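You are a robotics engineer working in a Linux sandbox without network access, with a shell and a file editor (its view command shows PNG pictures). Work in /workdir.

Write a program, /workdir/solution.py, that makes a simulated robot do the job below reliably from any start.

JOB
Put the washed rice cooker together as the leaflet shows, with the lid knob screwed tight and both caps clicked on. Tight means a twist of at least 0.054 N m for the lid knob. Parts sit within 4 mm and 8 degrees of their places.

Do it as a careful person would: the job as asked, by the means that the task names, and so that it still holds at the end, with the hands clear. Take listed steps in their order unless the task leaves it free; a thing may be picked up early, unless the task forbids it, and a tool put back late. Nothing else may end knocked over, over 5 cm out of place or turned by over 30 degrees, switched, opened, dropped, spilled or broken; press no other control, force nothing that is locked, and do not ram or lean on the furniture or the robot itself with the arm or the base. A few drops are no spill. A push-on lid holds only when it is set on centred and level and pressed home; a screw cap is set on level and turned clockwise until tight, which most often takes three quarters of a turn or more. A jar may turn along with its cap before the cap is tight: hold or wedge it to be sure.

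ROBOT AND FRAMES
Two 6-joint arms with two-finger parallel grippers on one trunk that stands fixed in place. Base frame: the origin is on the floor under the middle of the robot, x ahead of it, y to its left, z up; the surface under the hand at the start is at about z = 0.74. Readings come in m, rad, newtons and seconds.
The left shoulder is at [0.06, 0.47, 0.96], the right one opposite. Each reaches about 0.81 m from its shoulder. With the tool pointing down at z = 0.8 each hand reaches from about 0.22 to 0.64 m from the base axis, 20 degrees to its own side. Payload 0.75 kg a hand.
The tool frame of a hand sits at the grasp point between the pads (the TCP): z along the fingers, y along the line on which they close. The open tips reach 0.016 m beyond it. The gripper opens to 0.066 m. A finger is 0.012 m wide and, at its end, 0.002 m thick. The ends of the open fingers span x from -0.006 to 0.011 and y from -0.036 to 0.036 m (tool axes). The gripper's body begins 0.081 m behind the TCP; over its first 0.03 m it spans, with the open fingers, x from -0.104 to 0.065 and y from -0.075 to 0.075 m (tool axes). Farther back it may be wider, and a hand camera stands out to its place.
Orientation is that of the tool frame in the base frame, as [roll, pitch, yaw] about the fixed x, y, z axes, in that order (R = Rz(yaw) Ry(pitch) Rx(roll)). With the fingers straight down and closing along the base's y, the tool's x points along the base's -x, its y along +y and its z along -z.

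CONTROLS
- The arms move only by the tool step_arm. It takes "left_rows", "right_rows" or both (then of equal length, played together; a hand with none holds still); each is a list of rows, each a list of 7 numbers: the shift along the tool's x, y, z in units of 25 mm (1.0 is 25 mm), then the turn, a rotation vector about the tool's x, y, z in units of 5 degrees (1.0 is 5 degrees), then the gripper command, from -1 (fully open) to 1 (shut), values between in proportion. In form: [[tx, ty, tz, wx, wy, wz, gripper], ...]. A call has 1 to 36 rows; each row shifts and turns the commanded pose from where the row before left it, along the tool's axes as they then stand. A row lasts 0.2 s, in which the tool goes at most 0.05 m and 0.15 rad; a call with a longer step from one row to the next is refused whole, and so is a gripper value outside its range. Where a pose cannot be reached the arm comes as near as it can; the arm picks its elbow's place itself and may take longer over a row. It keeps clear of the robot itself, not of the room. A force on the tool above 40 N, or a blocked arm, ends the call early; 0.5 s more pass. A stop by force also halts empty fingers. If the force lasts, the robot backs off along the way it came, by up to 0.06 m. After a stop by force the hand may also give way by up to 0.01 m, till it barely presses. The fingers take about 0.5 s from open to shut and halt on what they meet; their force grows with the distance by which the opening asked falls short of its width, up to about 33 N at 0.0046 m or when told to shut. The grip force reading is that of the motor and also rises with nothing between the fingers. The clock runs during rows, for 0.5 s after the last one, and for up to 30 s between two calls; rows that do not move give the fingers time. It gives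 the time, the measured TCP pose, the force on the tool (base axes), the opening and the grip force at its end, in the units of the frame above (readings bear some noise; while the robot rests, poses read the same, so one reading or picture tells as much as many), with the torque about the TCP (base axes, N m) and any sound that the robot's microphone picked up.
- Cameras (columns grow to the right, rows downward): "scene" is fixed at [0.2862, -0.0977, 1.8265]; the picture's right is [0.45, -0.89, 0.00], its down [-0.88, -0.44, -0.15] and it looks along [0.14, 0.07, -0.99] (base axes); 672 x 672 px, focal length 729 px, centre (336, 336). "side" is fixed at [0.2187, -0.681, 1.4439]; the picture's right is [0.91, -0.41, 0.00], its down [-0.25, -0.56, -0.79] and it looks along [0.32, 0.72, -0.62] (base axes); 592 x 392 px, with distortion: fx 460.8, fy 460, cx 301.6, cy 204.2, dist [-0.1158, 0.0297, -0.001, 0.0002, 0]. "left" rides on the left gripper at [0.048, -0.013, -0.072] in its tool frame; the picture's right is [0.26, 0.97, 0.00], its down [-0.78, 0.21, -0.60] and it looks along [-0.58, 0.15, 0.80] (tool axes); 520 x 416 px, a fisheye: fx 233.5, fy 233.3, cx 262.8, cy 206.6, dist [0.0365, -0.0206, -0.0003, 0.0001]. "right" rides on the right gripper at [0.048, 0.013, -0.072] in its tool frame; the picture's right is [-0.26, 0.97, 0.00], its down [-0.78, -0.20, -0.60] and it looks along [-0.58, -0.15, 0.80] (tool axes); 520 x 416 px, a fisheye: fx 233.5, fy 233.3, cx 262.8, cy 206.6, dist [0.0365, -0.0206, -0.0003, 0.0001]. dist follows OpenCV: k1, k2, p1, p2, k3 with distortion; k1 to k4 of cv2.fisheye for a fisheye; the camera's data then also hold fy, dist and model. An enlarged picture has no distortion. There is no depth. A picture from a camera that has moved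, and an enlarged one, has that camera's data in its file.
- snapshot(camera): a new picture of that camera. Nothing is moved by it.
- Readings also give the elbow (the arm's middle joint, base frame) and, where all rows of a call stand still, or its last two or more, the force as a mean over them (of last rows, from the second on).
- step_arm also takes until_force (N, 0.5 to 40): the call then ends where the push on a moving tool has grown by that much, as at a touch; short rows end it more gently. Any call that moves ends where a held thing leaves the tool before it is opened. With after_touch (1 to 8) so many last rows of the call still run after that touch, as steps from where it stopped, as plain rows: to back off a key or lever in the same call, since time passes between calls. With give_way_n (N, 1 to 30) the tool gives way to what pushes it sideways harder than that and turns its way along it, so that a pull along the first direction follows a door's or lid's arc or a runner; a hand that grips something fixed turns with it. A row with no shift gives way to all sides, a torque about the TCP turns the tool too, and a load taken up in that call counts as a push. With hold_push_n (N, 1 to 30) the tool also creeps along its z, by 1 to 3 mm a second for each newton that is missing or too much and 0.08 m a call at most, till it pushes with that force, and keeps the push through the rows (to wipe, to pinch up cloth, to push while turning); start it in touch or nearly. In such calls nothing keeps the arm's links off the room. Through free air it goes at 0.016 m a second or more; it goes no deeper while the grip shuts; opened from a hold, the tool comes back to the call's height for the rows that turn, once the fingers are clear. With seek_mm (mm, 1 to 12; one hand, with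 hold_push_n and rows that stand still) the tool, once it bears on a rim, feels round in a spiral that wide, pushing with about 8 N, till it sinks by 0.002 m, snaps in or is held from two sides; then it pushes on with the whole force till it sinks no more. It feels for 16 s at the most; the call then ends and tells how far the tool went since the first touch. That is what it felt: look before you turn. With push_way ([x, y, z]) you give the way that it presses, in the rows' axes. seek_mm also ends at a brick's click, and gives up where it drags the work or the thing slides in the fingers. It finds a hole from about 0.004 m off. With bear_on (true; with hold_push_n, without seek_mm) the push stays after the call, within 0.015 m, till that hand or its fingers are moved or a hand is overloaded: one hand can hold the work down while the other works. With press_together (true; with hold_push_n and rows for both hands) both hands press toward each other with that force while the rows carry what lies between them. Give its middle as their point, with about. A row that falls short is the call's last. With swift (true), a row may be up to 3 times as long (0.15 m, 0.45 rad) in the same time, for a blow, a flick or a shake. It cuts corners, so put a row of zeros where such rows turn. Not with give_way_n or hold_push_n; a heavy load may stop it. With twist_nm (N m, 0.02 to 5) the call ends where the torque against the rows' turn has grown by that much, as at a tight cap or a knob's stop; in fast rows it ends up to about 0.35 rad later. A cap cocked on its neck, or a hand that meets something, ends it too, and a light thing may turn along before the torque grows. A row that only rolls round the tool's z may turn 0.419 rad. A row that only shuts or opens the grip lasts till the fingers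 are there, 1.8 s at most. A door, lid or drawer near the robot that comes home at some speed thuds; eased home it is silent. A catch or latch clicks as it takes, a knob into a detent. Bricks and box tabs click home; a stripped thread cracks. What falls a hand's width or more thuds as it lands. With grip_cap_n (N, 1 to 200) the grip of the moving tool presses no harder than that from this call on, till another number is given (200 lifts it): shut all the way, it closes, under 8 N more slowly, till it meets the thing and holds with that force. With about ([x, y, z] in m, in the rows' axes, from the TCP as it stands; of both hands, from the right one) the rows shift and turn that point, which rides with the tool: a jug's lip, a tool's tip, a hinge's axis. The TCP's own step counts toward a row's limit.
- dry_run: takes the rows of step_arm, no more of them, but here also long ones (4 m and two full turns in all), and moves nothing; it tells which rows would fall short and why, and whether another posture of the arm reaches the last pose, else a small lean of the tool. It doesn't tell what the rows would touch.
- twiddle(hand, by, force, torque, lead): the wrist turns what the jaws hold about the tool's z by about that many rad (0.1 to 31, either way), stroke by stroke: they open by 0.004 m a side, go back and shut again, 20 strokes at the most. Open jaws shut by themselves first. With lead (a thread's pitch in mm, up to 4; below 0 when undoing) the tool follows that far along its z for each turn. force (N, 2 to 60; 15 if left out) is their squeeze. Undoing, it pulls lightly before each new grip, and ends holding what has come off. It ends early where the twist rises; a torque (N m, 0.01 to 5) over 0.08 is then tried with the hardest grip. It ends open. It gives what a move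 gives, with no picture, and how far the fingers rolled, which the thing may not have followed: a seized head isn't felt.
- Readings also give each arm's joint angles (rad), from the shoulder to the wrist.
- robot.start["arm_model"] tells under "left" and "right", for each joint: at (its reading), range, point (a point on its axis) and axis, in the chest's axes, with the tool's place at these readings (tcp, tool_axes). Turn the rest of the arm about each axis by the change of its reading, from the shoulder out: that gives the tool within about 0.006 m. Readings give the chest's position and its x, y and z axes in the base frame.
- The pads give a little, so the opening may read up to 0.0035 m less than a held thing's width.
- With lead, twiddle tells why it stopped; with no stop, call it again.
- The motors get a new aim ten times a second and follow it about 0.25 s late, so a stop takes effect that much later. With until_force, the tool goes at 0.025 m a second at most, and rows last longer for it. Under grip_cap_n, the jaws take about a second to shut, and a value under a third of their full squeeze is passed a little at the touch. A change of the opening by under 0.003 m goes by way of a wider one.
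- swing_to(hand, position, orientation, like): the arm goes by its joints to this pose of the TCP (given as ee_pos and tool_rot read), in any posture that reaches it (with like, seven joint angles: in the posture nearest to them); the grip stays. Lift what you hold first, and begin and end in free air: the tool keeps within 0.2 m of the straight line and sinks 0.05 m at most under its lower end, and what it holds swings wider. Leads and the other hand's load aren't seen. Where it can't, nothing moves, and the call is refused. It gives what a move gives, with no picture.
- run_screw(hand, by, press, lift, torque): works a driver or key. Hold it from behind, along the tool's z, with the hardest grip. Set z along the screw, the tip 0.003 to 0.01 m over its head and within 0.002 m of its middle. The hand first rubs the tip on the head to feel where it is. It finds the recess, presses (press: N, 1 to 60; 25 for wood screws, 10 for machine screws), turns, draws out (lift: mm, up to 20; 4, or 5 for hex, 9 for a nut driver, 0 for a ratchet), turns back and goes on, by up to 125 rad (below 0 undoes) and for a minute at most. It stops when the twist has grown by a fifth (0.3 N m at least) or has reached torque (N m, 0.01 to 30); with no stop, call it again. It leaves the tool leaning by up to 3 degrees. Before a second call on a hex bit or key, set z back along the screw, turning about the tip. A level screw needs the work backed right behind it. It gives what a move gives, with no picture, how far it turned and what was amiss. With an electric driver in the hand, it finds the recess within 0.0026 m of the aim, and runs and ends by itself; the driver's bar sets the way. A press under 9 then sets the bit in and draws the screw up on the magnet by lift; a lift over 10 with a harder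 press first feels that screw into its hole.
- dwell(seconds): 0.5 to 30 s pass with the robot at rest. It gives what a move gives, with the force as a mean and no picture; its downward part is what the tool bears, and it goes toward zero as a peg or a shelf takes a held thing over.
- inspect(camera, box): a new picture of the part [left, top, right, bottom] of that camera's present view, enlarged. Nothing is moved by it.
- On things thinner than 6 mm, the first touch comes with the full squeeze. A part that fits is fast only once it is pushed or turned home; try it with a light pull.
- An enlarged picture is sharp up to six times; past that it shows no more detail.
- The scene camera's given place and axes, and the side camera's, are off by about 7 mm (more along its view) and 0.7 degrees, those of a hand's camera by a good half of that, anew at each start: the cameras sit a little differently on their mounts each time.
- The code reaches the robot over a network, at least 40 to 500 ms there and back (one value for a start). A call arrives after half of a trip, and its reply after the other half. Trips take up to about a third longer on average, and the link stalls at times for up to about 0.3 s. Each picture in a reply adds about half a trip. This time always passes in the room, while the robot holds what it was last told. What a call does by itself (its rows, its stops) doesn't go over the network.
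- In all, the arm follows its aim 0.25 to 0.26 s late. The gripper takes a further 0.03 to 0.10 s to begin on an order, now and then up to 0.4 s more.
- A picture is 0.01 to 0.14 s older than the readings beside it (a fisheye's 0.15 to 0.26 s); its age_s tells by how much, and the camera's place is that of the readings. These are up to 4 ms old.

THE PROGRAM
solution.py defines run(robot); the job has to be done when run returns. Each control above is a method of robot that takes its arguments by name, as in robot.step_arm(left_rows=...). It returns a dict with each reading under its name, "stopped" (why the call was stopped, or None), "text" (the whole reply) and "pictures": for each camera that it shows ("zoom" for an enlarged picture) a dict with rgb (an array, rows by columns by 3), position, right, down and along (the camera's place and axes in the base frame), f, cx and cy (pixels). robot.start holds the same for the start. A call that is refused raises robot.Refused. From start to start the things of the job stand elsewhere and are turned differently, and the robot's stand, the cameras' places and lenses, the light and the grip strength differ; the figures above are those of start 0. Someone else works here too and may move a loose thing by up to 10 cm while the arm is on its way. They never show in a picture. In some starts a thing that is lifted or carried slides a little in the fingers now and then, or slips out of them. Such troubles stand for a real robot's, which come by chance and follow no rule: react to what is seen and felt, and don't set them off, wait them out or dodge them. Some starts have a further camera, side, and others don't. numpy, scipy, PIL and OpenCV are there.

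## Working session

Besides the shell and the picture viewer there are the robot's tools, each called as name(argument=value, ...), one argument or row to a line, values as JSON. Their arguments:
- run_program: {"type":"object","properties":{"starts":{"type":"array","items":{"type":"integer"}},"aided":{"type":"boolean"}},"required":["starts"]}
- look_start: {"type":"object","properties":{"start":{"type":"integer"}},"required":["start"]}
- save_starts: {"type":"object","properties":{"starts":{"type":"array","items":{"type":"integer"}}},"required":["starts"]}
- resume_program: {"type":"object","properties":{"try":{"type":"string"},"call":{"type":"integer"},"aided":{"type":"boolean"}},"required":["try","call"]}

Start 0 reads:
time: 0.0
left_ee_pos: [0.3063, 0.1779, 1.0885]
left_tool_rot: [3.133, -0.009, -3.141]
left_contact_force: [0.1, 0.9, -0.5]
left_ft_torque: [0.03, 0.0, 0.01]
left_width: 0.066
left_grasp_force: 0.1
left_joint angles: [0.869, 0.091, 0.0, 1.363, 0.002, 1.7, 0.867]
left_elbow: [0.1159, 0.4041, 1.253]
right_ee_pos: [0.3423, -0.0918, 1.033]
right_tool_rot: [-3.131, -0.007, -3.142]
right_contact_force: [0.0, -0.8, 0.8]
right_ft_torque: [-0.02, 0.03, -0.02]
right_width: 0.066
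right_grasp_force: 0.0
right_joint angles: [0.93, 0.415, 0.0, 1.082, 0.0, 1.658, 0.929]
right_elbow: [0.1651, -0.3291, 1.2109]
chest position: [0.0, -0.0, 0.9601]
chest axes: [[1.0, 0.0, 0.0], [0.0, 1.0, 0.0], [0.0, 0.0, 1.0]]
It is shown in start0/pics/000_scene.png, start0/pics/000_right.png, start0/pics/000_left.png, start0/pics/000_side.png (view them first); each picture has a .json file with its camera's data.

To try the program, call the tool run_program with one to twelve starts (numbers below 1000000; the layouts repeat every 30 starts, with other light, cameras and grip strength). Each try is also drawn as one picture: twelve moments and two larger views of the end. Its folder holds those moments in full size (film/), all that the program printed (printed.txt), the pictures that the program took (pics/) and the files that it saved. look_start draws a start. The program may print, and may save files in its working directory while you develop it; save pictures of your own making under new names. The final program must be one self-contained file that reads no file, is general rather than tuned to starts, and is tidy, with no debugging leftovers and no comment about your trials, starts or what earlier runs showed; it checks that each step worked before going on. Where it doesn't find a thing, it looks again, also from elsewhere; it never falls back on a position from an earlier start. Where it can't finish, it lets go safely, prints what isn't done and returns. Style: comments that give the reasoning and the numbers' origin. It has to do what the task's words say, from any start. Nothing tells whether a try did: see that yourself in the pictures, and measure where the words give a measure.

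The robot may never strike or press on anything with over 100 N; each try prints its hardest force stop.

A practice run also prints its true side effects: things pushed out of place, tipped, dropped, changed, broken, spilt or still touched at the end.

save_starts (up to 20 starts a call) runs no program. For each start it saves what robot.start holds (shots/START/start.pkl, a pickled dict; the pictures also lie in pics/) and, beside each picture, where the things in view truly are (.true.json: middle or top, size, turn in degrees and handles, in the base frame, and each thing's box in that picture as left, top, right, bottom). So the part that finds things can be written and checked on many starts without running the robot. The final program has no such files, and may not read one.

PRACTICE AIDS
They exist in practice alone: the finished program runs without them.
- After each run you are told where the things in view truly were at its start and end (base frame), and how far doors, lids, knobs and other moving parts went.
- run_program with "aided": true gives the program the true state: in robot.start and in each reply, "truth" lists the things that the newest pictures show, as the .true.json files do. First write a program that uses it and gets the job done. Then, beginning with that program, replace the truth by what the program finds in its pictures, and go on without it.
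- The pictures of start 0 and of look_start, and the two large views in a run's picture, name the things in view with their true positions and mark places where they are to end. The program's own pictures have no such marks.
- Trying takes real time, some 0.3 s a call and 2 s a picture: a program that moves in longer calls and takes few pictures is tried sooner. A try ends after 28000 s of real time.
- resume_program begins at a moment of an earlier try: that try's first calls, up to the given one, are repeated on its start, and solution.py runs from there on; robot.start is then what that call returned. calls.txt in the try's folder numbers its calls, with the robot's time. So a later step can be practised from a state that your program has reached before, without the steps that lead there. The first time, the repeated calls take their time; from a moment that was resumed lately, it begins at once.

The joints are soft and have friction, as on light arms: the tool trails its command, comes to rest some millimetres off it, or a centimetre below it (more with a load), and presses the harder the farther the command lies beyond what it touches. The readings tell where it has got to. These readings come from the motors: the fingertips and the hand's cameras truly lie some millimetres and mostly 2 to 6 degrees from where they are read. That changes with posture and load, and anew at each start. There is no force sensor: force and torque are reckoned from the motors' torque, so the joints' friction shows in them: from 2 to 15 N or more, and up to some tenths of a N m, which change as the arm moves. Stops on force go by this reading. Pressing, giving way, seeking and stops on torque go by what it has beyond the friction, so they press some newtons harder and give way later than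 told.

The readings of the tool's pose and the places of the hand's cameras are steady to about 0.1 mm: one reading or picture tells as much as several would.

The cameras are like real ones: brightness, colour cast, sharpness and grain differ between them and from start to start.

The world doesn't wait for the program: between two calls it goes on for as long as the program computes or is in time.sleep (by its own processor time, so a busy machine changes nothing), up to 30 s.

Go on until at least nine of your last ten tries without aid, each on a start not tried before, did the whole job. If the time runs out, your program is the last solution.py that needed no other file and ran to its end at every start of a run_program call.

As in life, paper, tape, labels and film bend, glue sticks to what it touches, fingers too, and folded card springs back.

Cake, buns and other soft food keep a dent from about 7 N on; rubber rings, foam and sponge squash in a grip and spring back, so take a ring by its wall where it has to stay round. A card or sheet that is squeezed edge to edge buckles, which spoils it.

```bash
cd /workdir; ls -laR . | head -60; cat start0/pics/*.json | head -150; nproc; free -g; python3 -V
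```

```text
.:
total 16
drwxr-xr-x  4 agent agent 4096 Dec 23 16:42 .
drwxr-xr-x 22 root  root  4096 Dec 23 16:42 ..
drwxr-xr-x  2 agent agent 4096 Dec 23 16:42 pics
drwxr-xr-x  3 agent agent 4096 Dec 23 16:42 start0

./pics:
total 8
drwxr-xr-x 2 agent agent 4096 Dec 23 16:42 .
drwxr-xr-x 4 agent agent 4096 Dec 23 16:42 ..

./start0:
total 12
drwxr-xr-x 3 agent agent 4096 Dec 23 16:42 .
drwxr-xr-x 4 agent agent 4096 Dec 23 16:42 ..
drwxr-xr-x 2 agent agent 4096 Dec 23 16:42 pics

./start0/pics:
total 1692
drwxr-xr-x 2 agent agent   4096 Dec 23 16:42 .
drwxr-xr-x 3 agent agent   4096 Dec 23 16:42 ..
-rw-r--r-- 1 agent agent    275 Jan  1  1970 000_left.json
-rw-r--r-- 1 agent agent 305542 Jan  1  1970 000_left.png
-rw-r--r-- 1 agent agent    277 Jan  1  1970 000_right.json
-rw-r--r-- 1 agent agent 313914 Jan  1  1970 000_right.png
-rw-r--r-- 1 agent agent    197 Jan  1  1970 000_scene.json
-rw-r--r-- 1 agent agent 723819 Jan  1  1970 000_scene.png
-rw-r--r-- 1 agent agent    275 Jan  1  1970 000_side.json
-rw-r--r-- 1 agent agent 359060 Jan  1  1970 000_side.png
{"position": [0.2577, 0.1645, 1.1608], "right": [-0.2539, 0.9672, 0.0089], "down": [0.7819, 0.1998, 0.5906], "along": [0.5694, 0.1569, -0.8069], "f": 233.5, "cx": 262.8, "cy": 206.6, "fy": 233.3, "dist": [0.0365, -0.0206, -0.0003, 0.0001], "model": "fisheye", "age_s": 0.218}{"position": [0.2945, -0.0766, 1.1049], "right": [0.2572, 0.9662, -0.0133], "down": [0.7797, -0.1993, 0.5936], "along": [0.5709, -0.163, -0.8047], "f": 233.5, "cx": 262.8, "cy": 206.6, "fy": 233.3, "dist": [0.0365, -0.0206, -0.0003, 0.0001], "model": "fisheye", "age_s": 0.186}{"position": [0.2862, -0.0977, 1.8265], "right": [0.4476, -0.8942, 0.0], "down": [-0.884, -0.4425, -0.151], "along": [0.1351, 0.0676, -0.9885], "f": 729.4, "cx": 336.0, "cy":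 336.0, "age_s": 0.088}{"position": [0.2187, -0.681, 1.4439], "right": [0.911, -0.4125, 0.0], "down": [-0.2542, -0.5614, -0.7875], "along": [0.3248, 0.7174, -0.6163], "f": 460.8, "cx": 301.6, "cy": 204.2, "fy": 460.0, "dist": [-0.1158, 0.0297, -0.001, 0.0002, 0], "model": "radial", "age_s": 0.097}2
               total        used        free      shared  buff/cache   available
Mem:               3           0           3           0           0           3
Swap:              0           0           0
Python 3.13.15
```

View /workdir/start0/pics/000_scene.png

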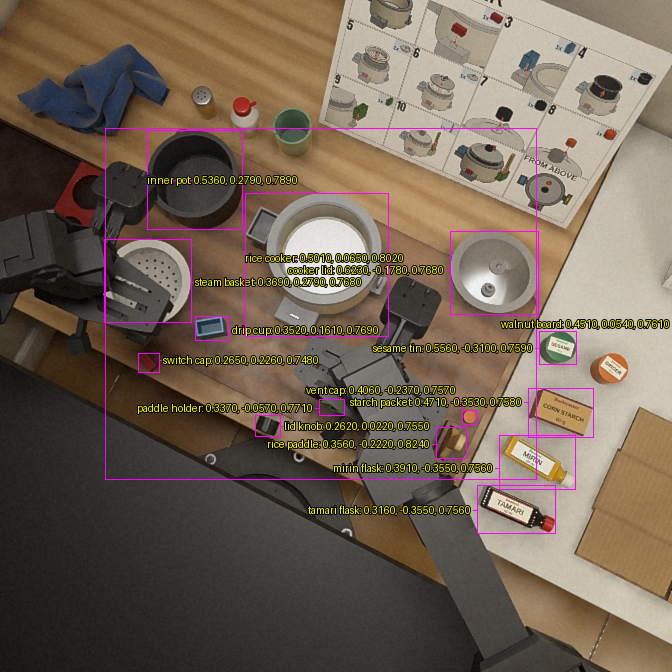

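View /workdir/start0/pics/000_right.png

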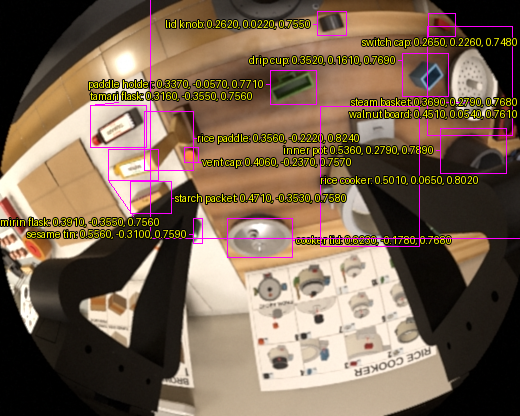

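View /workdir/start0/pics/000_left.png

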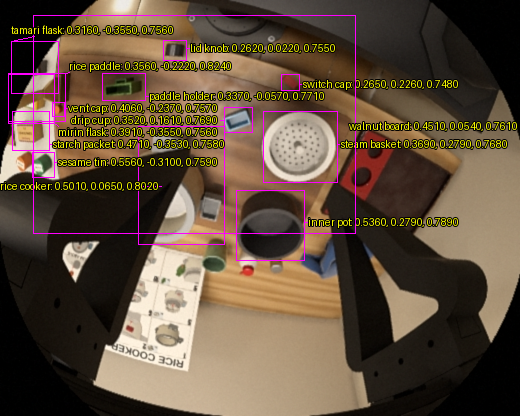

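View /workdir/start0/pics/000_side.png

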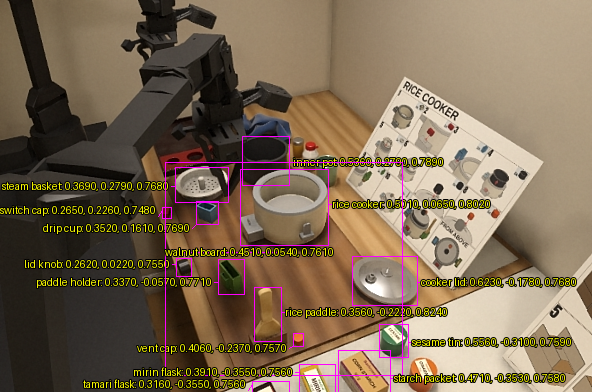

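```bash
cd /workdir; cat > solution.py <<'EOF'
import pickle
def run(robot):
    s=robot.start
    print(s.keys())
    for k,v in s.items():
        if k!='pictures': print(k, repr(v))
    print([m for m in dir(robot) if not m.startswith('_')])
    for box in [[320,0,500,150],[470,20,672,230],[320,60,500,200]]:
        r=robot.inspect(camera='scene',box=box)
    print(r.keys(), r['text'])
    for box in [[345,70,550,275],[380,80,480,180],[450,110,550,210],[345,130,445,230],[410,170,510,270],[230,160,340,260],[340,240,430,320],[150,150,260,300],[230,270,330,360]]:
        r=robot.inspect(camera='side',box=box)
    for box in [[240,185,400,345],[440,220,550,330],[130,300,300,450]]:
        r=robot.inspect(camera='scene',box=box)
EOF
```

```text
(no output)
```

run_program(
  starts=[0],
  aided=true,
)

```text
start 0: the program ran to its end; ended at 4 s after 15 calls; force stops 0; side effects: none; picture: runs/001_start0/film.png
truly, at the start (base frame, m): inner pot middle [0.536, 0.279, 0.789], turned -90.0 degrees; steam basket middle [0.369, 0.279, 0.768], turned -90.0 degrees; cooker lid middle [0.623, -0.178, 0.768], turned 93.0 degrees; drip cup middle [0.352, 0.161, 0.769], turned 36.0 degrees; paddle holder middle [0.337, -0.057, 0.771], turned 12.0 degrees; rice paddle middle [0.356, -0.222, 0.824], turned -90.0 degrees; lid knob middle [0.262, 0.022, 0.755], turned 96.0 degrees; vent cap middle [0.406, -0.237, 0.757], turned -154.0 degrees; switch cap middle [0.265, 0.226, 0.748], turned -109.0 degrees; rice cooker middle [0.501, 0.065, 0.802], turned -90.0 degrees; walnut board middle [0.451, 0.054, 0.761], turned -90.0 degrees; tamari flask middle [0.316, -0.355, 0.756], turned -87.0 degrees; mirin flask middle [0.391, -0.355, 0.756],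 turned -94.0 degrees; starch packet middle [0.471, -0.353, 0.758], turned -85.0 degrees; sesame tin middle [0.556, -0.31, 0.759], turned -82.0 degrees
truly, at the end (base frame, m): inner pot middle [0.536, 0.279, 0.789], turned -90.0 degrees; steam basket middle [0.369, 0.279, 0.768], turned -90.0 degrees; cooker lid middle [0.623, -0.178, 0.768], turned 93.0 degrees; drip cup middle [0.352, 0.161, 0.769], turned 36.0 degrees; paddle holder middle [0.337, -0.057, 0.771], turned 12.0 degrees; rice paddle middle [0.356, -0.222, 0.824], turned -90.0 degrees; lid knob middle [0.262, 0.022, 0.755], turned 96.0 degrees; vent cap middle [0.406, -0.237, 0.757], turned -154.0 degrees; switch cap middle [0.265, 0.226, 0.748], turned -109.0 degrees; rice cooker middle [0.501, 0.065, 0.802], turned -90.0 degrees; walnut board middle [0.451, 0.054, 0.761], turned -90.0 degrees; tamari flask middle [0.316, -0.355, 0.756], turned -87.0 degrees; mirin flask middle [0.391, -0.355, 0.756], turned -94.0 degrees; starch packet middle [0.471, -0.353, 0.758], turned -85.0 degrees; sesame tin middle [0.556, -0.31, 0.759], turned -82.0 degrees
[0.212, 0.19, 0.105], 'yaw': -90.0, 'tilt': 0, 'foot_top_z': [0.75, 0.855]}, {'name': 'walnut board', 'centre': [0.451, 0.054, 0.761], 'size': [0.62, 0.33, 0.042], 'yaw': -90.0, 'tilt': 0, 'foot_top_z': [0.74, 0.782]}, {'name': 'tamari flask', 'centre': [0.316, -0.355, 0.756], 'size': [0.108, 0.033, 0.033], 'yaw': -87.0, 'tilt': 0, 'foot_top_z': [0.74, 0.773]}, {'name': 'mirin flask', 'centre': [0.391, -0.355, 0.756], 'size': [0.108, 0.033, 0.033], 'yaw': -94.0, 'tilt': 0, 'foot_top_z': [0.74, 0.773]}, {'name': 'starch packet', 'centre': [0.471, -0.353, 0.758], 'size': [0.075, 0.045, 0.036], 'yaw': -85.0, 'tilt': 0, 'foot_top_z': [0.74, 0.776]}, {'name':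 'sesame tin', 'centre': [0.556, -0.31, 0.759], 'size': [0.045, 0.045, 0.038], 'yaw': -82.0, 'tilt': 0, 'foot_top_z': [0.74, 0.778]}]
arm_model {'left': {'at': [0.869, 0.09111, 0.0, 1.36293, 0.00244, 1.70013, 0.8676], 'range': [[-3.05433, 3.05433], [-1.81514, 1.22173], [0.0, 0.0], [0.03491, 3.10669], [-3.05433, 3.05433], [-1.8326, 2.19911], [-3.05433, 3.05433]], 'point': [[0.06, 0.47, -0.048], [0.06, 0.47, 0.0], [0.06, 0.47, 0.0], [0.1159, 0.4039, 0.2933], [0.2441, 0.2522, 0.3167], [0.3083, 0.1764, 0.3283], [0.3072, 0.1772, 0.2236]], 'axis': [[0.0, 0.0, -1.0], [0.7637, 0.6456, 0.0], [0.0, 0.0, 0.0], [0.7637, 0.6456, 0.0], [-0.6412, 0.7584, -0.1167], [0.7638, 0.6454, -0.0024], [0.0098, -0.0079, 0.9999]], 'slides': [False, False, False, False, False, False, False], 'tcp': [0.3064, 0.1779, 0.1286], 'tool_axes': [[-1.0, 0.0008, 0.0091], [0.0009, 1.0, 0.0079], [-0.0091, 0.0079, -0.9999]]}, 'right': {'at': [0.92991, 0.41469, 0.0, 1.0821, -0.00052, 1.65789, 0.92852], 'range': [[-3.05433, 3.05433], [-1.81514, 1.22173], [0.0, 0.0], [0.03491, 3.10669], [-3.05433, 3.05433], [-1.8326, 2.19911], [-3.05433, 3.05433]], 'point': [[0.06, -0.47, -0.0481], [0.06, -0.47, 0.0], [0.06, -0.47, 0.0], [0.1649, -0.3294, 0.2506], [0.2841, -0.1695, 0.2653], [0.3438, -0.0896, 0.2727], [0.343, -0.0907, 0.168]], 'axis': [[0.0, 0.0, 1.0], [-0.8016, 0.5979, 0.0], [0.0, 0.0, 0.0], [-0.8016, 0.5979, 0.0], [0.5963, 0.7994, 0.0738], [-0.8015, 0.5979, -0.0005], [-0.0075, -0.0109, -0.9999]], 'slides': [False, False, False, False, False, False, False], 'tcp': [0.3423, -0.0918, 0.073], 'tool_axes': [[-1.0, -0.0005, 0.0067], [-0.0005, 0.9999, -0.0109], [-0.0067, -0.0109, -0.9999]]}}
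['Refused', 'start']
dict_keys(['stopped', 'text', '3.73 times; it has an f, cx and cy of its own', 'truth', 'pictures']) 3.73 times; it has an f, cx and cy of its own
```

save_starts(
  starts=[0,1,2,3,4,5,6,7,8,9,10,11,12,13,14,15,16,17,18,19],
)

```text
shots/0: start.pkl, pics/000_scene.true.json, pics/000_right.true.json, pics/000_left.true.json, pics/000_side.true.json
shots/1: start.pkl, pics/000_scene.true.json, pics/000_right.true.json, pics/000_left.true.json, pics/000_side.true.json
shots/2: start.pkl, pics/000_scene.true.json, pics/000_right.true.json, pics/000_left.true.json, pics/000_side.true.json
shots/3: start.pkl, pics/000_scene.true.json, pics/000_right.true.json, pics/000_left.true.json, pics/000_side.true.json
shots/4: start.pkl, pics/000_scene.true.json, pics/000_right.true.json, pics/000_left.true.json, pics/000_side.true.json
shots/5: start.pkl, pics/000_scene.true.json, pics/000_right.true.json, pics/000_left.true.json, pics/000_side.true.json
shots/6: start.pkl, pics/000_scene.true.json, pics/000_right.true.json, pics/000_left.true.json, pics/000_side.true.json
shots/7: start.pkl, pics/000_scene.true.json, pics/000_right.true.json, pics/000_left.true.json, pics/000_side.true.json
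shots/8: start.pkl, pics/000_scene.true.json, pics/000_right.true.json, pics/000_left.true.json, pics/000_side.true.json
shots/9: start.pkl, pics/000_scene.true.json, pics/000_right.true.json, pics/000_left.true.json, pics/000_side.true.json
shots/10: start.pkl, pics/000_scene.true.json, pics/000_right.true.json, pics/000_left.true.json, pics/000_side.true.json
shots/11: start.pkl, pics/000_scene.true.json, pics/000_right.true.json, pics/000_left.true.json, pics/000_side.true.json
shots/12: start.pkl, pics/000_scene.true.json, pics/000_right.true.json, pics/000_left.true.json, pics/000_side.true.json
shots/13: start.pkl, pics/000_scene.true.json, pics/000_right.true.json, pics/000_left.true.json, pics/000_side.true.json
shots/14: start.pkl, pics/000_scene.true.json, pics/000_right.true.json, pics/000_left.true.json, pics/000_side.true.json
shots/15: start.pkl, pics/000_scene.true.json, pics/000_right.true.json, pics/000_left.true.json, pics/000_side.true.json
shots/16: start.pkl, pics/000_scene.true.json, pics/000_right.true.json, pics/000_left.true.json, pics/000_side.true.json
shots/17: start.pkl, pics/000_scene.true.json, pics/000_right.true.json, pics/000_left.true.json, pics/000_side.true.json
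shots/18: start.pkl, pics/000_scene.true.json, pics/000_right.true.json, pics/000_left.true.json, pics/000_side.true.json
shots/19: start.pkl, pics/000_scene.true.json, pics/000_right.true.json, pics/000_left.true.json, pics/000_side.true.json
```

```bash
cd /workdir; ls -R runs/001_start0 | head -80; cat runs/001_start0/printed.txt | cut -c1-3500; cat runs/001_start0/calls.txt; ls shots/*/pics | head -80; cat shots/0/pics/000_scene.true.json
```

```text
runs/001_start0:
calls.txt
film
film.png
pics
printed.txt
solution.py

runs/001_start0/film:
00_0s.png
01_0s.png
02_0s.png
03_0s.png
04_0s.png
05_0s.png
06_4s.png
07_4s.png
08_4s.png
09_4s.png
10_4s.png
11_4s.png

runs/001_start0/pics:
000_left.json
000_left.png
000_right.json
000_right.png
000_scene.json
000_scene.png
000_side.json
000_side.png
001_zoom.json
001_zoom.png
002_zoom.json
002_zoom.png
003_zoom.json
003_zoom.png
004_zoom.json
004_zoom.png
005_zoom.json
005_zoom.png
006_zoom.json
006_zoom.png
007_zoom.json
007_zoom.png
008_zoom.json
008_zoom.png
009_zoom.json
009_zoom.png
010_zoom.json
010_zoom.png
011_zoom.json
011_zoom.png
012_zoom.json
012_zoom.png
013_zoom.json
013_zoom.png
014_zoom.json
014_zoom.png
015_zoom.json
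015_zoom.png
dict_keys(['stopped', 'text', 'time', 'left_ee_pos', 'left_tool_rot', 'left_contact_force', 'left_ft_torque', 'left_width', 'left_grasp_force', 'left_joint angles', 'left_elbow', 'right_ee_pos', 'right_tool_rot', 'right_contact_force', 'right_ft_torque', 'right_width', 'right_grasp_force', 'right_joint angles', 'right_elbow', 'chest position', 'chest axes', 'truth', 'pictures', 'arm_model'])
stopped None
text 'time: 0.0\nleft_ee_pos: [0.3063, 0.1779, 1.0885]\nleft_tool_rot: [3.133, -0.009, -3.141]\nleft_contact_force: [0.1, 0.9, -0.5]\nleft_ft_torque: [0.03, 0.0, 0.01]\nleft_width: 0.066\nleft_grasp_force: 0.1\nleft_joint angles: [0.869, 0.091, 0.0, 1.363, 0.002, 1.7, 0.867]\nleft_elbow: [0.1159, 0.4041, 1.253]\nright_ee_pos: [0.3423, -0.0918, 1.033]\nright_tool_rot: [-3.131, -0.007, -3.142]\nright_contact_force: [0.0, -0.8, 0.8]\nright_ft_torque: [-0.02, 0.03, -0.02]\nright_width: 0.066\nright_grasp_force: 0.0\nright_joint angles: [0.93, 0.415, 0.0, 1.082, 0.0, 1.658, 0.929]\nright_elbow: [0.1651, -0.3291, 1.2109]\nchest position: [0.0, -0.0, 0.9601]\nchest axes: [[1.0, 0.0, 0.0], [0.0, 1.0, 0.0], [0.0, 0.0, 1.0]]'
time 0.0
left_ee_pos [0.3063, 0.1779, 1.0885]
left_tool_rot [3.133, -0.009, -3.141]
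left_contact_force [0.1, 0.9, -0.5]
left_ft_torque [0.03, 0.0, 0.01]
left_width 0.066
left_grasp_force 0.1
left_joint angles [0.869, 0.091, 0.0, 1.363, 0.002, 1.7, 0.867]
left_elbow [0.1159, 0.4041, 1.253]
right_ee_pos [0.3423, -0.0918, 1.033]
right_tool_rot [-3.131, -0.007, -3.142]
right_contact_force [0.0, -0.8, 0.8]
right_ft_torque [-0.02, 0.03, -0.02]
right_width 0.066
right_grasp_force 0.0
right_joint angles [0.93, 0.415, 0.0, 1.082, 0.0, 1.658, 0.929]
right_elbow [0.1651, -0.3291, 1.2109]
chest position [0.0, -0.0, 0.9601]
chest axes [[1.0, 0.0, 0.0], [0.0, 1.0, 0.0], [0.0, 0.0, 1.0]]
truth [{'name': 'inner pot', 'centre': [0.536, 0.279, 0.789], 'size': [0.132, 0.132, 0.078], 'yaw': -90.0, 'tilt': 0, 'foot_top_z': [0.75, 0.828]}, {'name': 'steam basket', 'centre': [0.369, 0.279, 0.768], 'size': [0.132, 0.132, 0.036], 'yaw': -90.0, 'tilt': 0, 'foot_top_z': [0.75, 0.786]}, {'name': 'cooker lid', 'centre': [0.623, -0.178, 0.768], 'size': [0.134, 0.134, 0.038], 'yaw': 93.0, 'tilt': 11, 'foot_top_z': [0.736, 0.8]}, {'name': 'drip cup', 'centre': [0.352, 0.161, 0.769], 'size': [0.024, 0.04, 0.038], 'yaw': 36.0, 'tilt': 0, 'foot_top_z': [0.75, 0.788]}, {'name': 'paddle holder', 'centre': [0.337, -0.057, 0.771], 'size': [0.028, 0.056, 0.042], 'yaw': 12.0, 'tilt': 0, 'foot_top_z': [0.75, 0.792]}, {'name': 'rice paddle', 'centre': [0.356, -0.222, 0.824], 'size': [0.009, 0.046, 0.145], 'yaw': -90.0, 'tilt': 1, 'foot_top_z': [0.752, 0.897]}, {'name': 'lid knob', 'centre': [0.262, 0.022, 0.755], 'size': [0.032, 0.032, 0.022], 'yaw': 96.0, 'tilt': 90, 'foot_top_z': [0.733, 0.778]}, {'name': 'vent cap', 'centre': [0.406, -0.237, 0.757], 'size': [0.019, 0.019, 0.014], 'yaw': -154.0, 'tilt': 0, 'foot_top_z': [0.75, 0.764]}, {'name': 'switch cap', 'centre': [0.265, 0.226, 0.748], 'size':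 [0.026, 0.015, 0.015], 'yaw': -109.0, 'tilt': 90, 'foot_top_z': [0.74, 0.755]}, {'name': 'rice cooker', 'centre': [0.501, 0.065, 0.802], 'size': [0.212, 0.19, 0.105], 'yaw': -90.0, 'tilt': 0, 'foot_top_z': [0.75, 0.855]}, {'name': 'walnut board', 'centre': [0.451, 0.054, 0.761], 'size': [0.62, 0.33, 0.042], 'yaw': -90.0, 'tilt': 0, 'foot_top_z': [0.74, 0.782]}, {'name': 'tamari flask', 'centre': [0.316, -0.355, 0.756], 'size': [0.108, 0.033, 0.033], 'yaw': -87.0, 'tilt': 0, 'foot_top_z': [0.74, 0.773]}, {'name': 'mirin flask', 'centre': [0.391, -0.355, 0.756], 'size': [0.108, 0.033, 0.033], 'yaw': -94.0, 'tilt': 0, 'foot_top_z': [0.74, 0.773]}, {'name': 'starch packet', 'centre': [0.471, -0.353, 0.758], 'size': [0.075, 0.045, 0.036], 'yaw': -85.0, 'tilt': 0, 'foot_top_z': [0.74, 0.776]}, {'name': 'sesame tin', 'centre': [0.556, -0.31, 0.759], 'size': [0.045, 0.045, 0.038], 'yaw': -82.0, 'tilt': 0, 'foot_top_z': [0.74, 0.778]}]
arm_model {'left': {'at': [0.869, 0.09111, 0.0, 1.36293, 0.00244, 1.70013, 0.8676], 'range': [[-3.05433, 3.05433], [-1.81514, 1.22173], [0.0, 0.0], [0.03491, 3.10669], [-3.05433, 3.05433], [-1.8326, 2.19911], [-3.05433, 3.05433]], 'point': [[0.06, 0.47, -0.048], [0.06, 0.47, 0.0], [0.06, 0.47, 0.0], [0.1159, 0.4039, 0.2933], [0.2441, 0.2522, 0.3167], [0.3083, 0.1764, 0.3283], [0.3072, 0.1772, 0.2236]], 'axis': [[0.0, 0.0, -1.0], [0.7637, 0.6456, 0.0], [0.0, 0.0, 0.0], [0.7637, 0.6456, 0.0], [-0.6412, 0.7584, -0.1167], [0.7638, 0.6454, -0.0024], [0.0098, -0.0079, 0.9999]], 'slides': [False, False, False, False, False, False, False], 'tcp': [0.3064, 0.1779, 0.1286], 'tool_axes': [[-1.0, 0.0008, 0.0091], [0.0009, 1.0, 0.0079], [-0.0091, 0.0079, -0.9999]]}, 'right': {'at': [0.92991, 0.41469, 0.0, 1.0821, -0.00052, 1.65789, 0.92852], 'range': [[-3.05433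, 3.05433], [-1.81514, 1.22173], [0.0, 0.0], [0.03491, 3.10669], [-3.05433, 3.05433], [-1.8326, 2.19911], [-3.05433, 3.05433]], 'point': [[0.06, -0.47, -0.0481], [0.06, -0.47, 0.0], [0.06, -0.47, 0.0], [0.1649, -0.3294, 0.2506], [0.2841, -0.1695, 0.2653], [0.3438, -0.0896, 0.2727], [0.343, -0.0907, 0.168]], 'axis': [[0.0, 0.0, 1.0], [-0.8016, 0.5979, 0.0], [0.0, 0.0, 0.0], [-0.8016, 0.5979, 0.0], [0.5963, 0.7994, 0.0738], [-0.8015, 0.5979, -0.0005], [-0.0075, -0.0109, -0.9999]], 'slides': [False, False, False, False, False, False, False], 'tcp': [0.3423, -0.0918, 0.073], 'tool_axes': [[-1.0, -0.0005, 0.0067], [-0.0005, 0.9999, -0.0109], [-0.0067, -0.0109, -0.9999]]}}
['Refused', 'start']
dict_keys(['stopped', 'text', '3.73 times; it has an f, cx and cy of its own', 'truth', 'pictures']) 3.73 times; it has an f, cx and cy of its own
1 0.1 s inspect
2 0.4 s inspect
3 0.6 s inspect
4 0.9 s inspect
5 1.1 s inspect
6 1.4 s inspect
7 1.6 s inspect
8 1.8 s inspect
9 2.1 s inspect
10 2.3 s inspect
11 2.6 s inspect
12 2.8 s inspect
13 3.0 s inspect
14 3.3 s inspect
15 3.5 s inspect
shots/0/pics:
000_left.json
000_left.png
000_left.true.json
000_right.json
000_right.png
000_right.true.json
000_scene.json
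000_scene.png
000_scene.true.json
000_side.json
000_side.png
000_side.true.json

shots/1/pics:
000_left.json
000_left.png
000_left.true.json
000_right.json
000_right.png
000_right.true.json
000_scene.json
000_scene.png
000_scene.true.json
000_side.json
000_side.png
000_side.true.json

shots/10/pics:
000_left.json
000_left.png
000_left.true.json
000_right.json
000_right.png
000_right.true.json
000_scene.json
000_scene.png
000_scene.true.json
000_side.json
000_side.png
000_side.true.json

shots/11/pics:
000_left.json
000_left.png
000_left.true.json
000_right.json
000_right.png
000_right.true.json
000_scene.json
000_scene.png
000_scene.true.json
000_side.json
000_side.png
000_side.true.json

shots/12/pics:
000_left.json
000_left.png
000_left.true.json
000_right.json
000_right.png
000_right.true.json
000_scene.json
000_scene.png
000_scene.true.json
000_side.json
000_side.png
000_side.true.json

shots/13/pics:
000_left.json
000_left.png
000_left.true.json
000_right.json
000_right.png
000_right.true.json
000_scene.json
000_scene.png
000_scene.true.json
{"time_s": 0.0, "things": [{"name": "inner pot", "centre": [0.536, 0.279, 0.789], "size": [0.132, 0.132, 0.078], "yaw": -90.0, "tilt": 0, "foot_top_z": [0.75, 0.828], "box": [147, 130, 242, 229]}, {"name": "steam basket", "centre": [0.369, 0.279, 0.768], "size": [0.132, 0.132, 0.036], "yaw": -90.0, "tilt": 0, "foot_top_z": [0.75, 0.786], "box": [104, 239, 191, 322]}, {"name": "cooker lid", "centre": [0.623, -0.178, 0.768], "size": [0.134, 0.134, 0.038], "yaw": 93.0, "tilt": 11, "foot_top_z": [0.736, 0.8], "box": [450, 231, 538, 314]}, {"name": "drip cup", "centre": [0.352, 0.161, 0.769], "size": [0.024, 0.04, 0.038], "yaw": 36.0, "tilt": 0, "foot_top_z": [0.75, 0.788], "box": [195, 316, 228, 340]}, {"name": "paddle holder", "centre":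 [0.337, -0.057, 0.771], "size": [0.028, 0.056, 0.042], "yaw": 12.0, "tilt": 0, "foot_top_z": [0.75, 0.792], "box": [319, 399, 344, 415]}, {"name": "rice paddle", "centre": [0.356, -0.222, 0.824], "size": [0.009, 0.046, 0.145], "yaw": -90.0, "tilt": 1, "foot_top_z": [0.752, 0.897], "box": [436, 427, 466, 458]}, {"name": "lid knob", "centre": [0.262, 0.022, 0.755], "size": [0.032, 0.032, 0.022], "yaw": 96.0, "tilt": 90, "foot_top_z": [0.733, 0.778], "box": [255, 415, 280, 436]}, {"name": "vent cap", "centre": [0.406, -0.237, 0.757], "size": [0.019, 0.019, 0.014], "yaw": -154.0, "tilt": 0, "foot_top_z": [0.75, 0.764], "box": [462, 410, 476, 424]}, {"name": "switch cap", "centre": [0.265, 0.226, 0.748], "size": [0.026, 0.015, 0.015], "yaw": -109.0, "tilt": 90, "foot_top_z": [0.74, 0.755], "box": [138, 353, 159, 372]}, {"name": "rice cooker", "centre": [0.501, 0.065, 0.802], "size": [0.212, 0.19, 0.105], "yaw": -90.0, "tilt": 0, "foot_top_z": [0.75, 0.855], "box": [245, 193, 388, 336]}, {"name": "walnut board", "centre": [0.451, 0.054, 0.761], "size": [0.62, 0.33, 0.042], "yaw": -90.0, "tilt": 0, "foot_top_z": [0.74, 0.782], "box": [105, 128, 536, 479]}, {"name": "tamari flask", "centre": [0.316, -0.355, 0.756], "size": [0.108, 0.033, 0.033], "yaw": -87.0, "tilt": 0, "foot_top_z": [0.74, 0.773], "box": [477, 485, 555, 533]}, {"name": "mirin flask", "centre": [0.391, -0.355, 0.756], "size": [0.108, 0.033, 0.033], "yaw": -94.0, "tilt": 0, "foot_top_z": [0.74, 0.773], "box": [499, 435, 575, 489]}, {"name": "starch packet", "centre": [0.471, -0.353, 0.758], "size": [0.075, 0.045, 0.036], "yaw": -85.0, "tilt": 0, "foot_top_z": [0.74, 0.776], "box": [528, 388, 593, 437]}, {"name": "sesame tin", "centre": [0.556, -0.31, 0.759], "size": [0.045, 0.045, 0.038], "yaw": -82.0, "tilt": 0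, "foot_top_z": [0.74, 0.778], "box": [539, 331, 576, 364]}]}
```

View /workdir/runs/001_start0/pics/001_zoom.png

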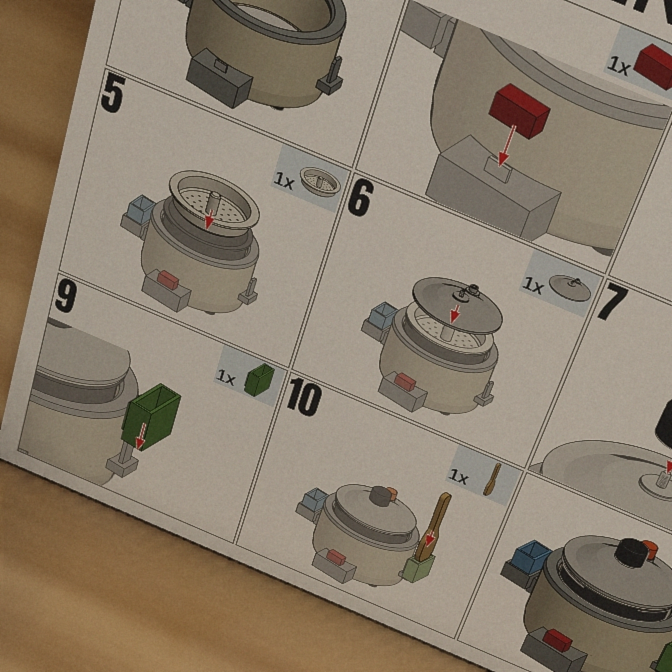

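View /workdir/runs/001_start0/pics/002_zoom.png

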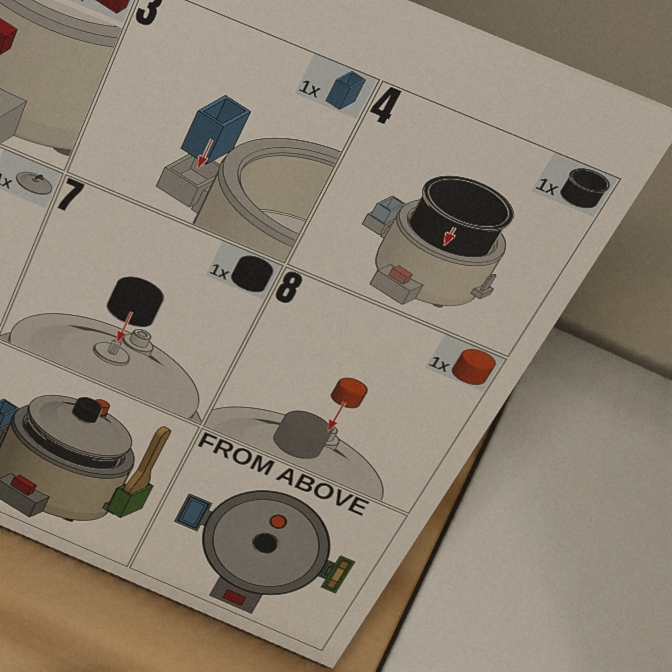

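View /workdir/runs/001_start0/pics/004_zoom.png

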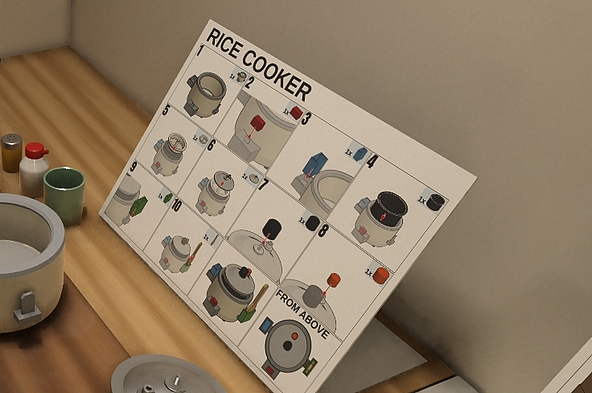

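View /workdir/runs/001_start0/pics/009_zoom.png

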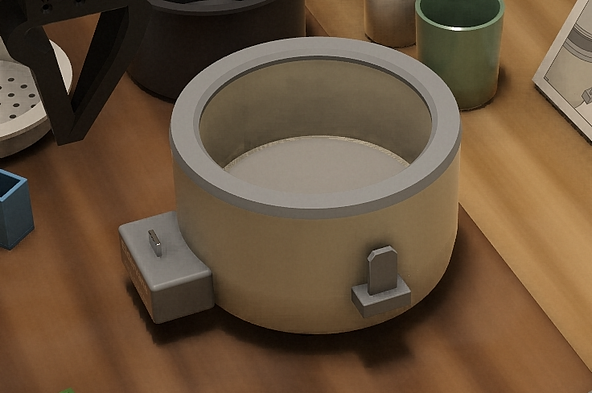

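View /workdir/runs/001_start0/pics/013_zoom.png

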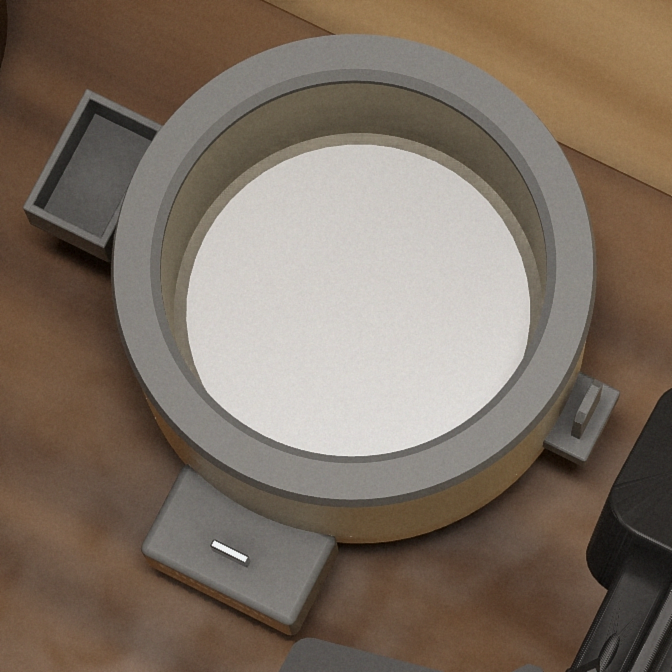

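View /workdir/runs/001_start0/film.png

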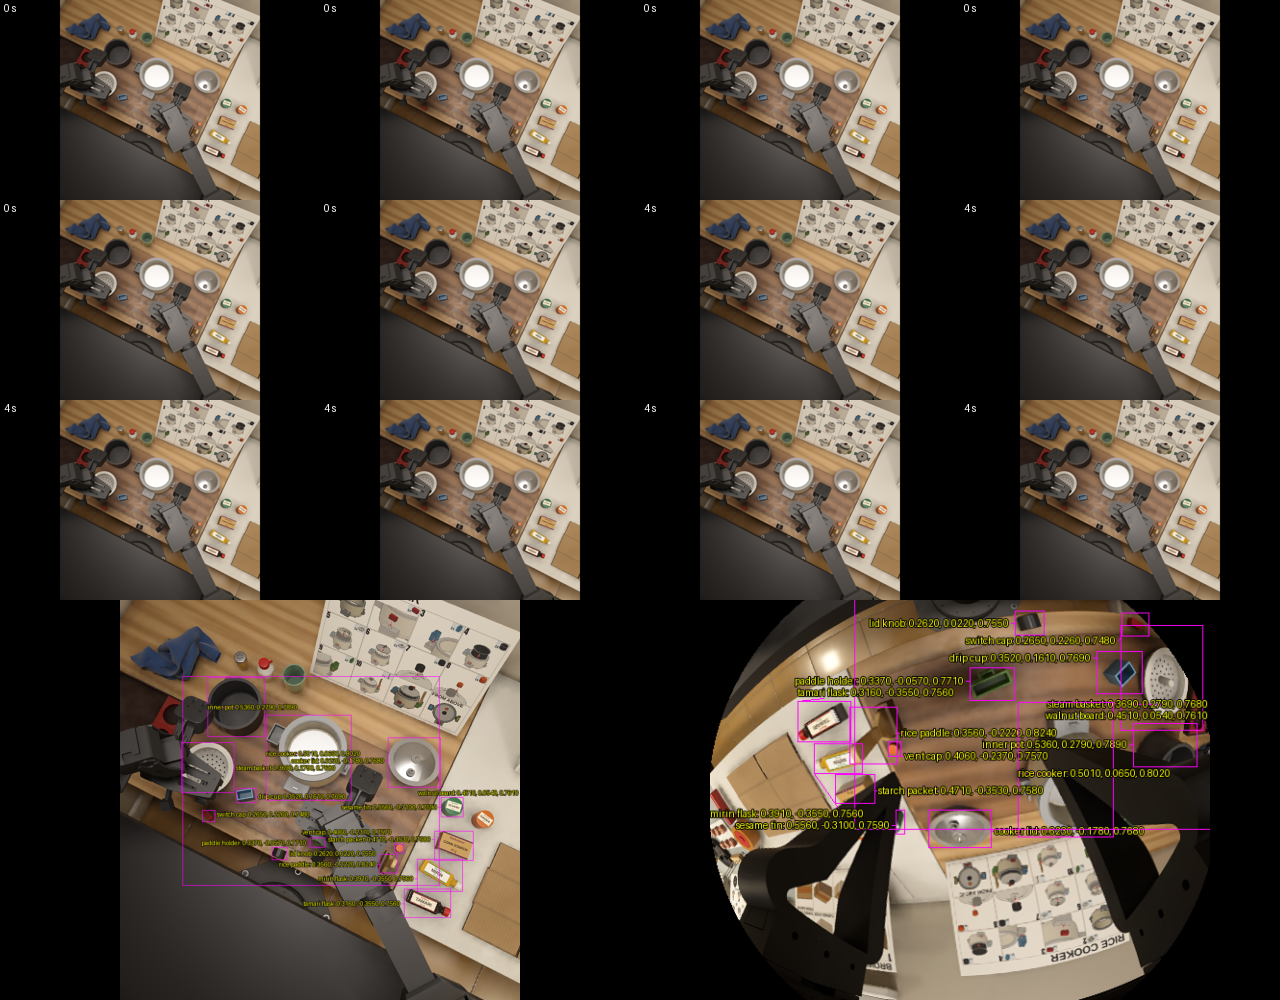

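save_starts(
  starts=[20,21,22,23,24,25,26,27,28,29,30,31,32,33,34,35,36,37,38,39],
)

```text
shots/20: start.pkl, pics/000_scene.true.json, pics/000_right.true.json, pics/000_left.true.json, pics/000_side.true.json
shots/21: start.pkl, pics/000_scene.true.json, pics/000_right.true.json, pics/000_left.true.json, pics/000_side.true.json
shots/22: start.pkl, pics/000_scene.true.json, pics/000_right.true.json, pics/000_left.true.json, pics/000_side.true.json
shots/23: start.pkl, pics/000_scene.true.json, pics/000_right.true.json, pics/000_left.true.json, pics/000_side.true.json
shots/24: start.pkl, pics/000_scene.true.json, pics/000_right.true.json, pics/000_left.true.json, pics/000_side.true.json
shots/25: start.pkl, pics/000_scene.true.json, pics/000_right.true.json, pics/000_left.true.json, pics/000_side.true.json
shots/26: start.pkl, pics/000_scene.true.json, pics/000_right.true.json, pics/000_left.true.json, pics/000_side.true.json
shots/27: start.pkl, pics/000_scene.true.json, pics/000_right.true.json, pics/000_left.true.json, pics/000_side.true.json
shots/28: start.pkl, pics/000_scene.true.json, pics/000_right.true.json, pics/000_left.true.json, pics/000_side.true.json
shots/29: start.pkl, pics/000_scene.true.json, pics/000_right.true.json, pics/000_left.true.json, pics/000_side.true.json
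shots/30: start.pkl, pics/000_scene.true.json, pics/000_right.true.json, pics/000_left.true.json, pics/000_side.true.json
shots/31: start.pkl, pics/000_scene.true.json, pics/000_right.true.json, pics/000_left.true.json, pics/000_side.true.json
shots/32: start.pkl, pics/000_scene.true.json, pics/000_right.true.json, pics/000_left.true.json, pics/000_side.true.json
shots/33: start.pkl, pics/000_scene.true.json, pics/000_right.true.json, pics/000_left.true.json, pics/000_side.true.json
shots/34: start.pkl, pics/000_scene.true.json, pics/000_right.true.json, pics/000_left.true.json, pics/000_side.true.json
shots/35: start.pkl, pics/000_scene.true.json, pics/000_right.true.json, pics/000_left.true.json, pics/000_side.true.json
shots/36: start.pkl, pics/000_scene.true.json, pics/000_right.true.json, pics/000_left.true.json, pics/000_side.true.json
shots/37: start.pkl, pics/000_scene.true.json, pics/000_right.true.json, pics/000_left.true.json, pics/000_side.true.json
shots/38: start.pkl, pics/000_scene.true.json, pics/000_right.true.json, pics/000_left.true.json, pics/000_side.true.json
shots/39: start.pkl, pics/000_scene.true.json, pics/000_right.true.json, pics/000_left.true.json, pics/000_side.true.json
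```

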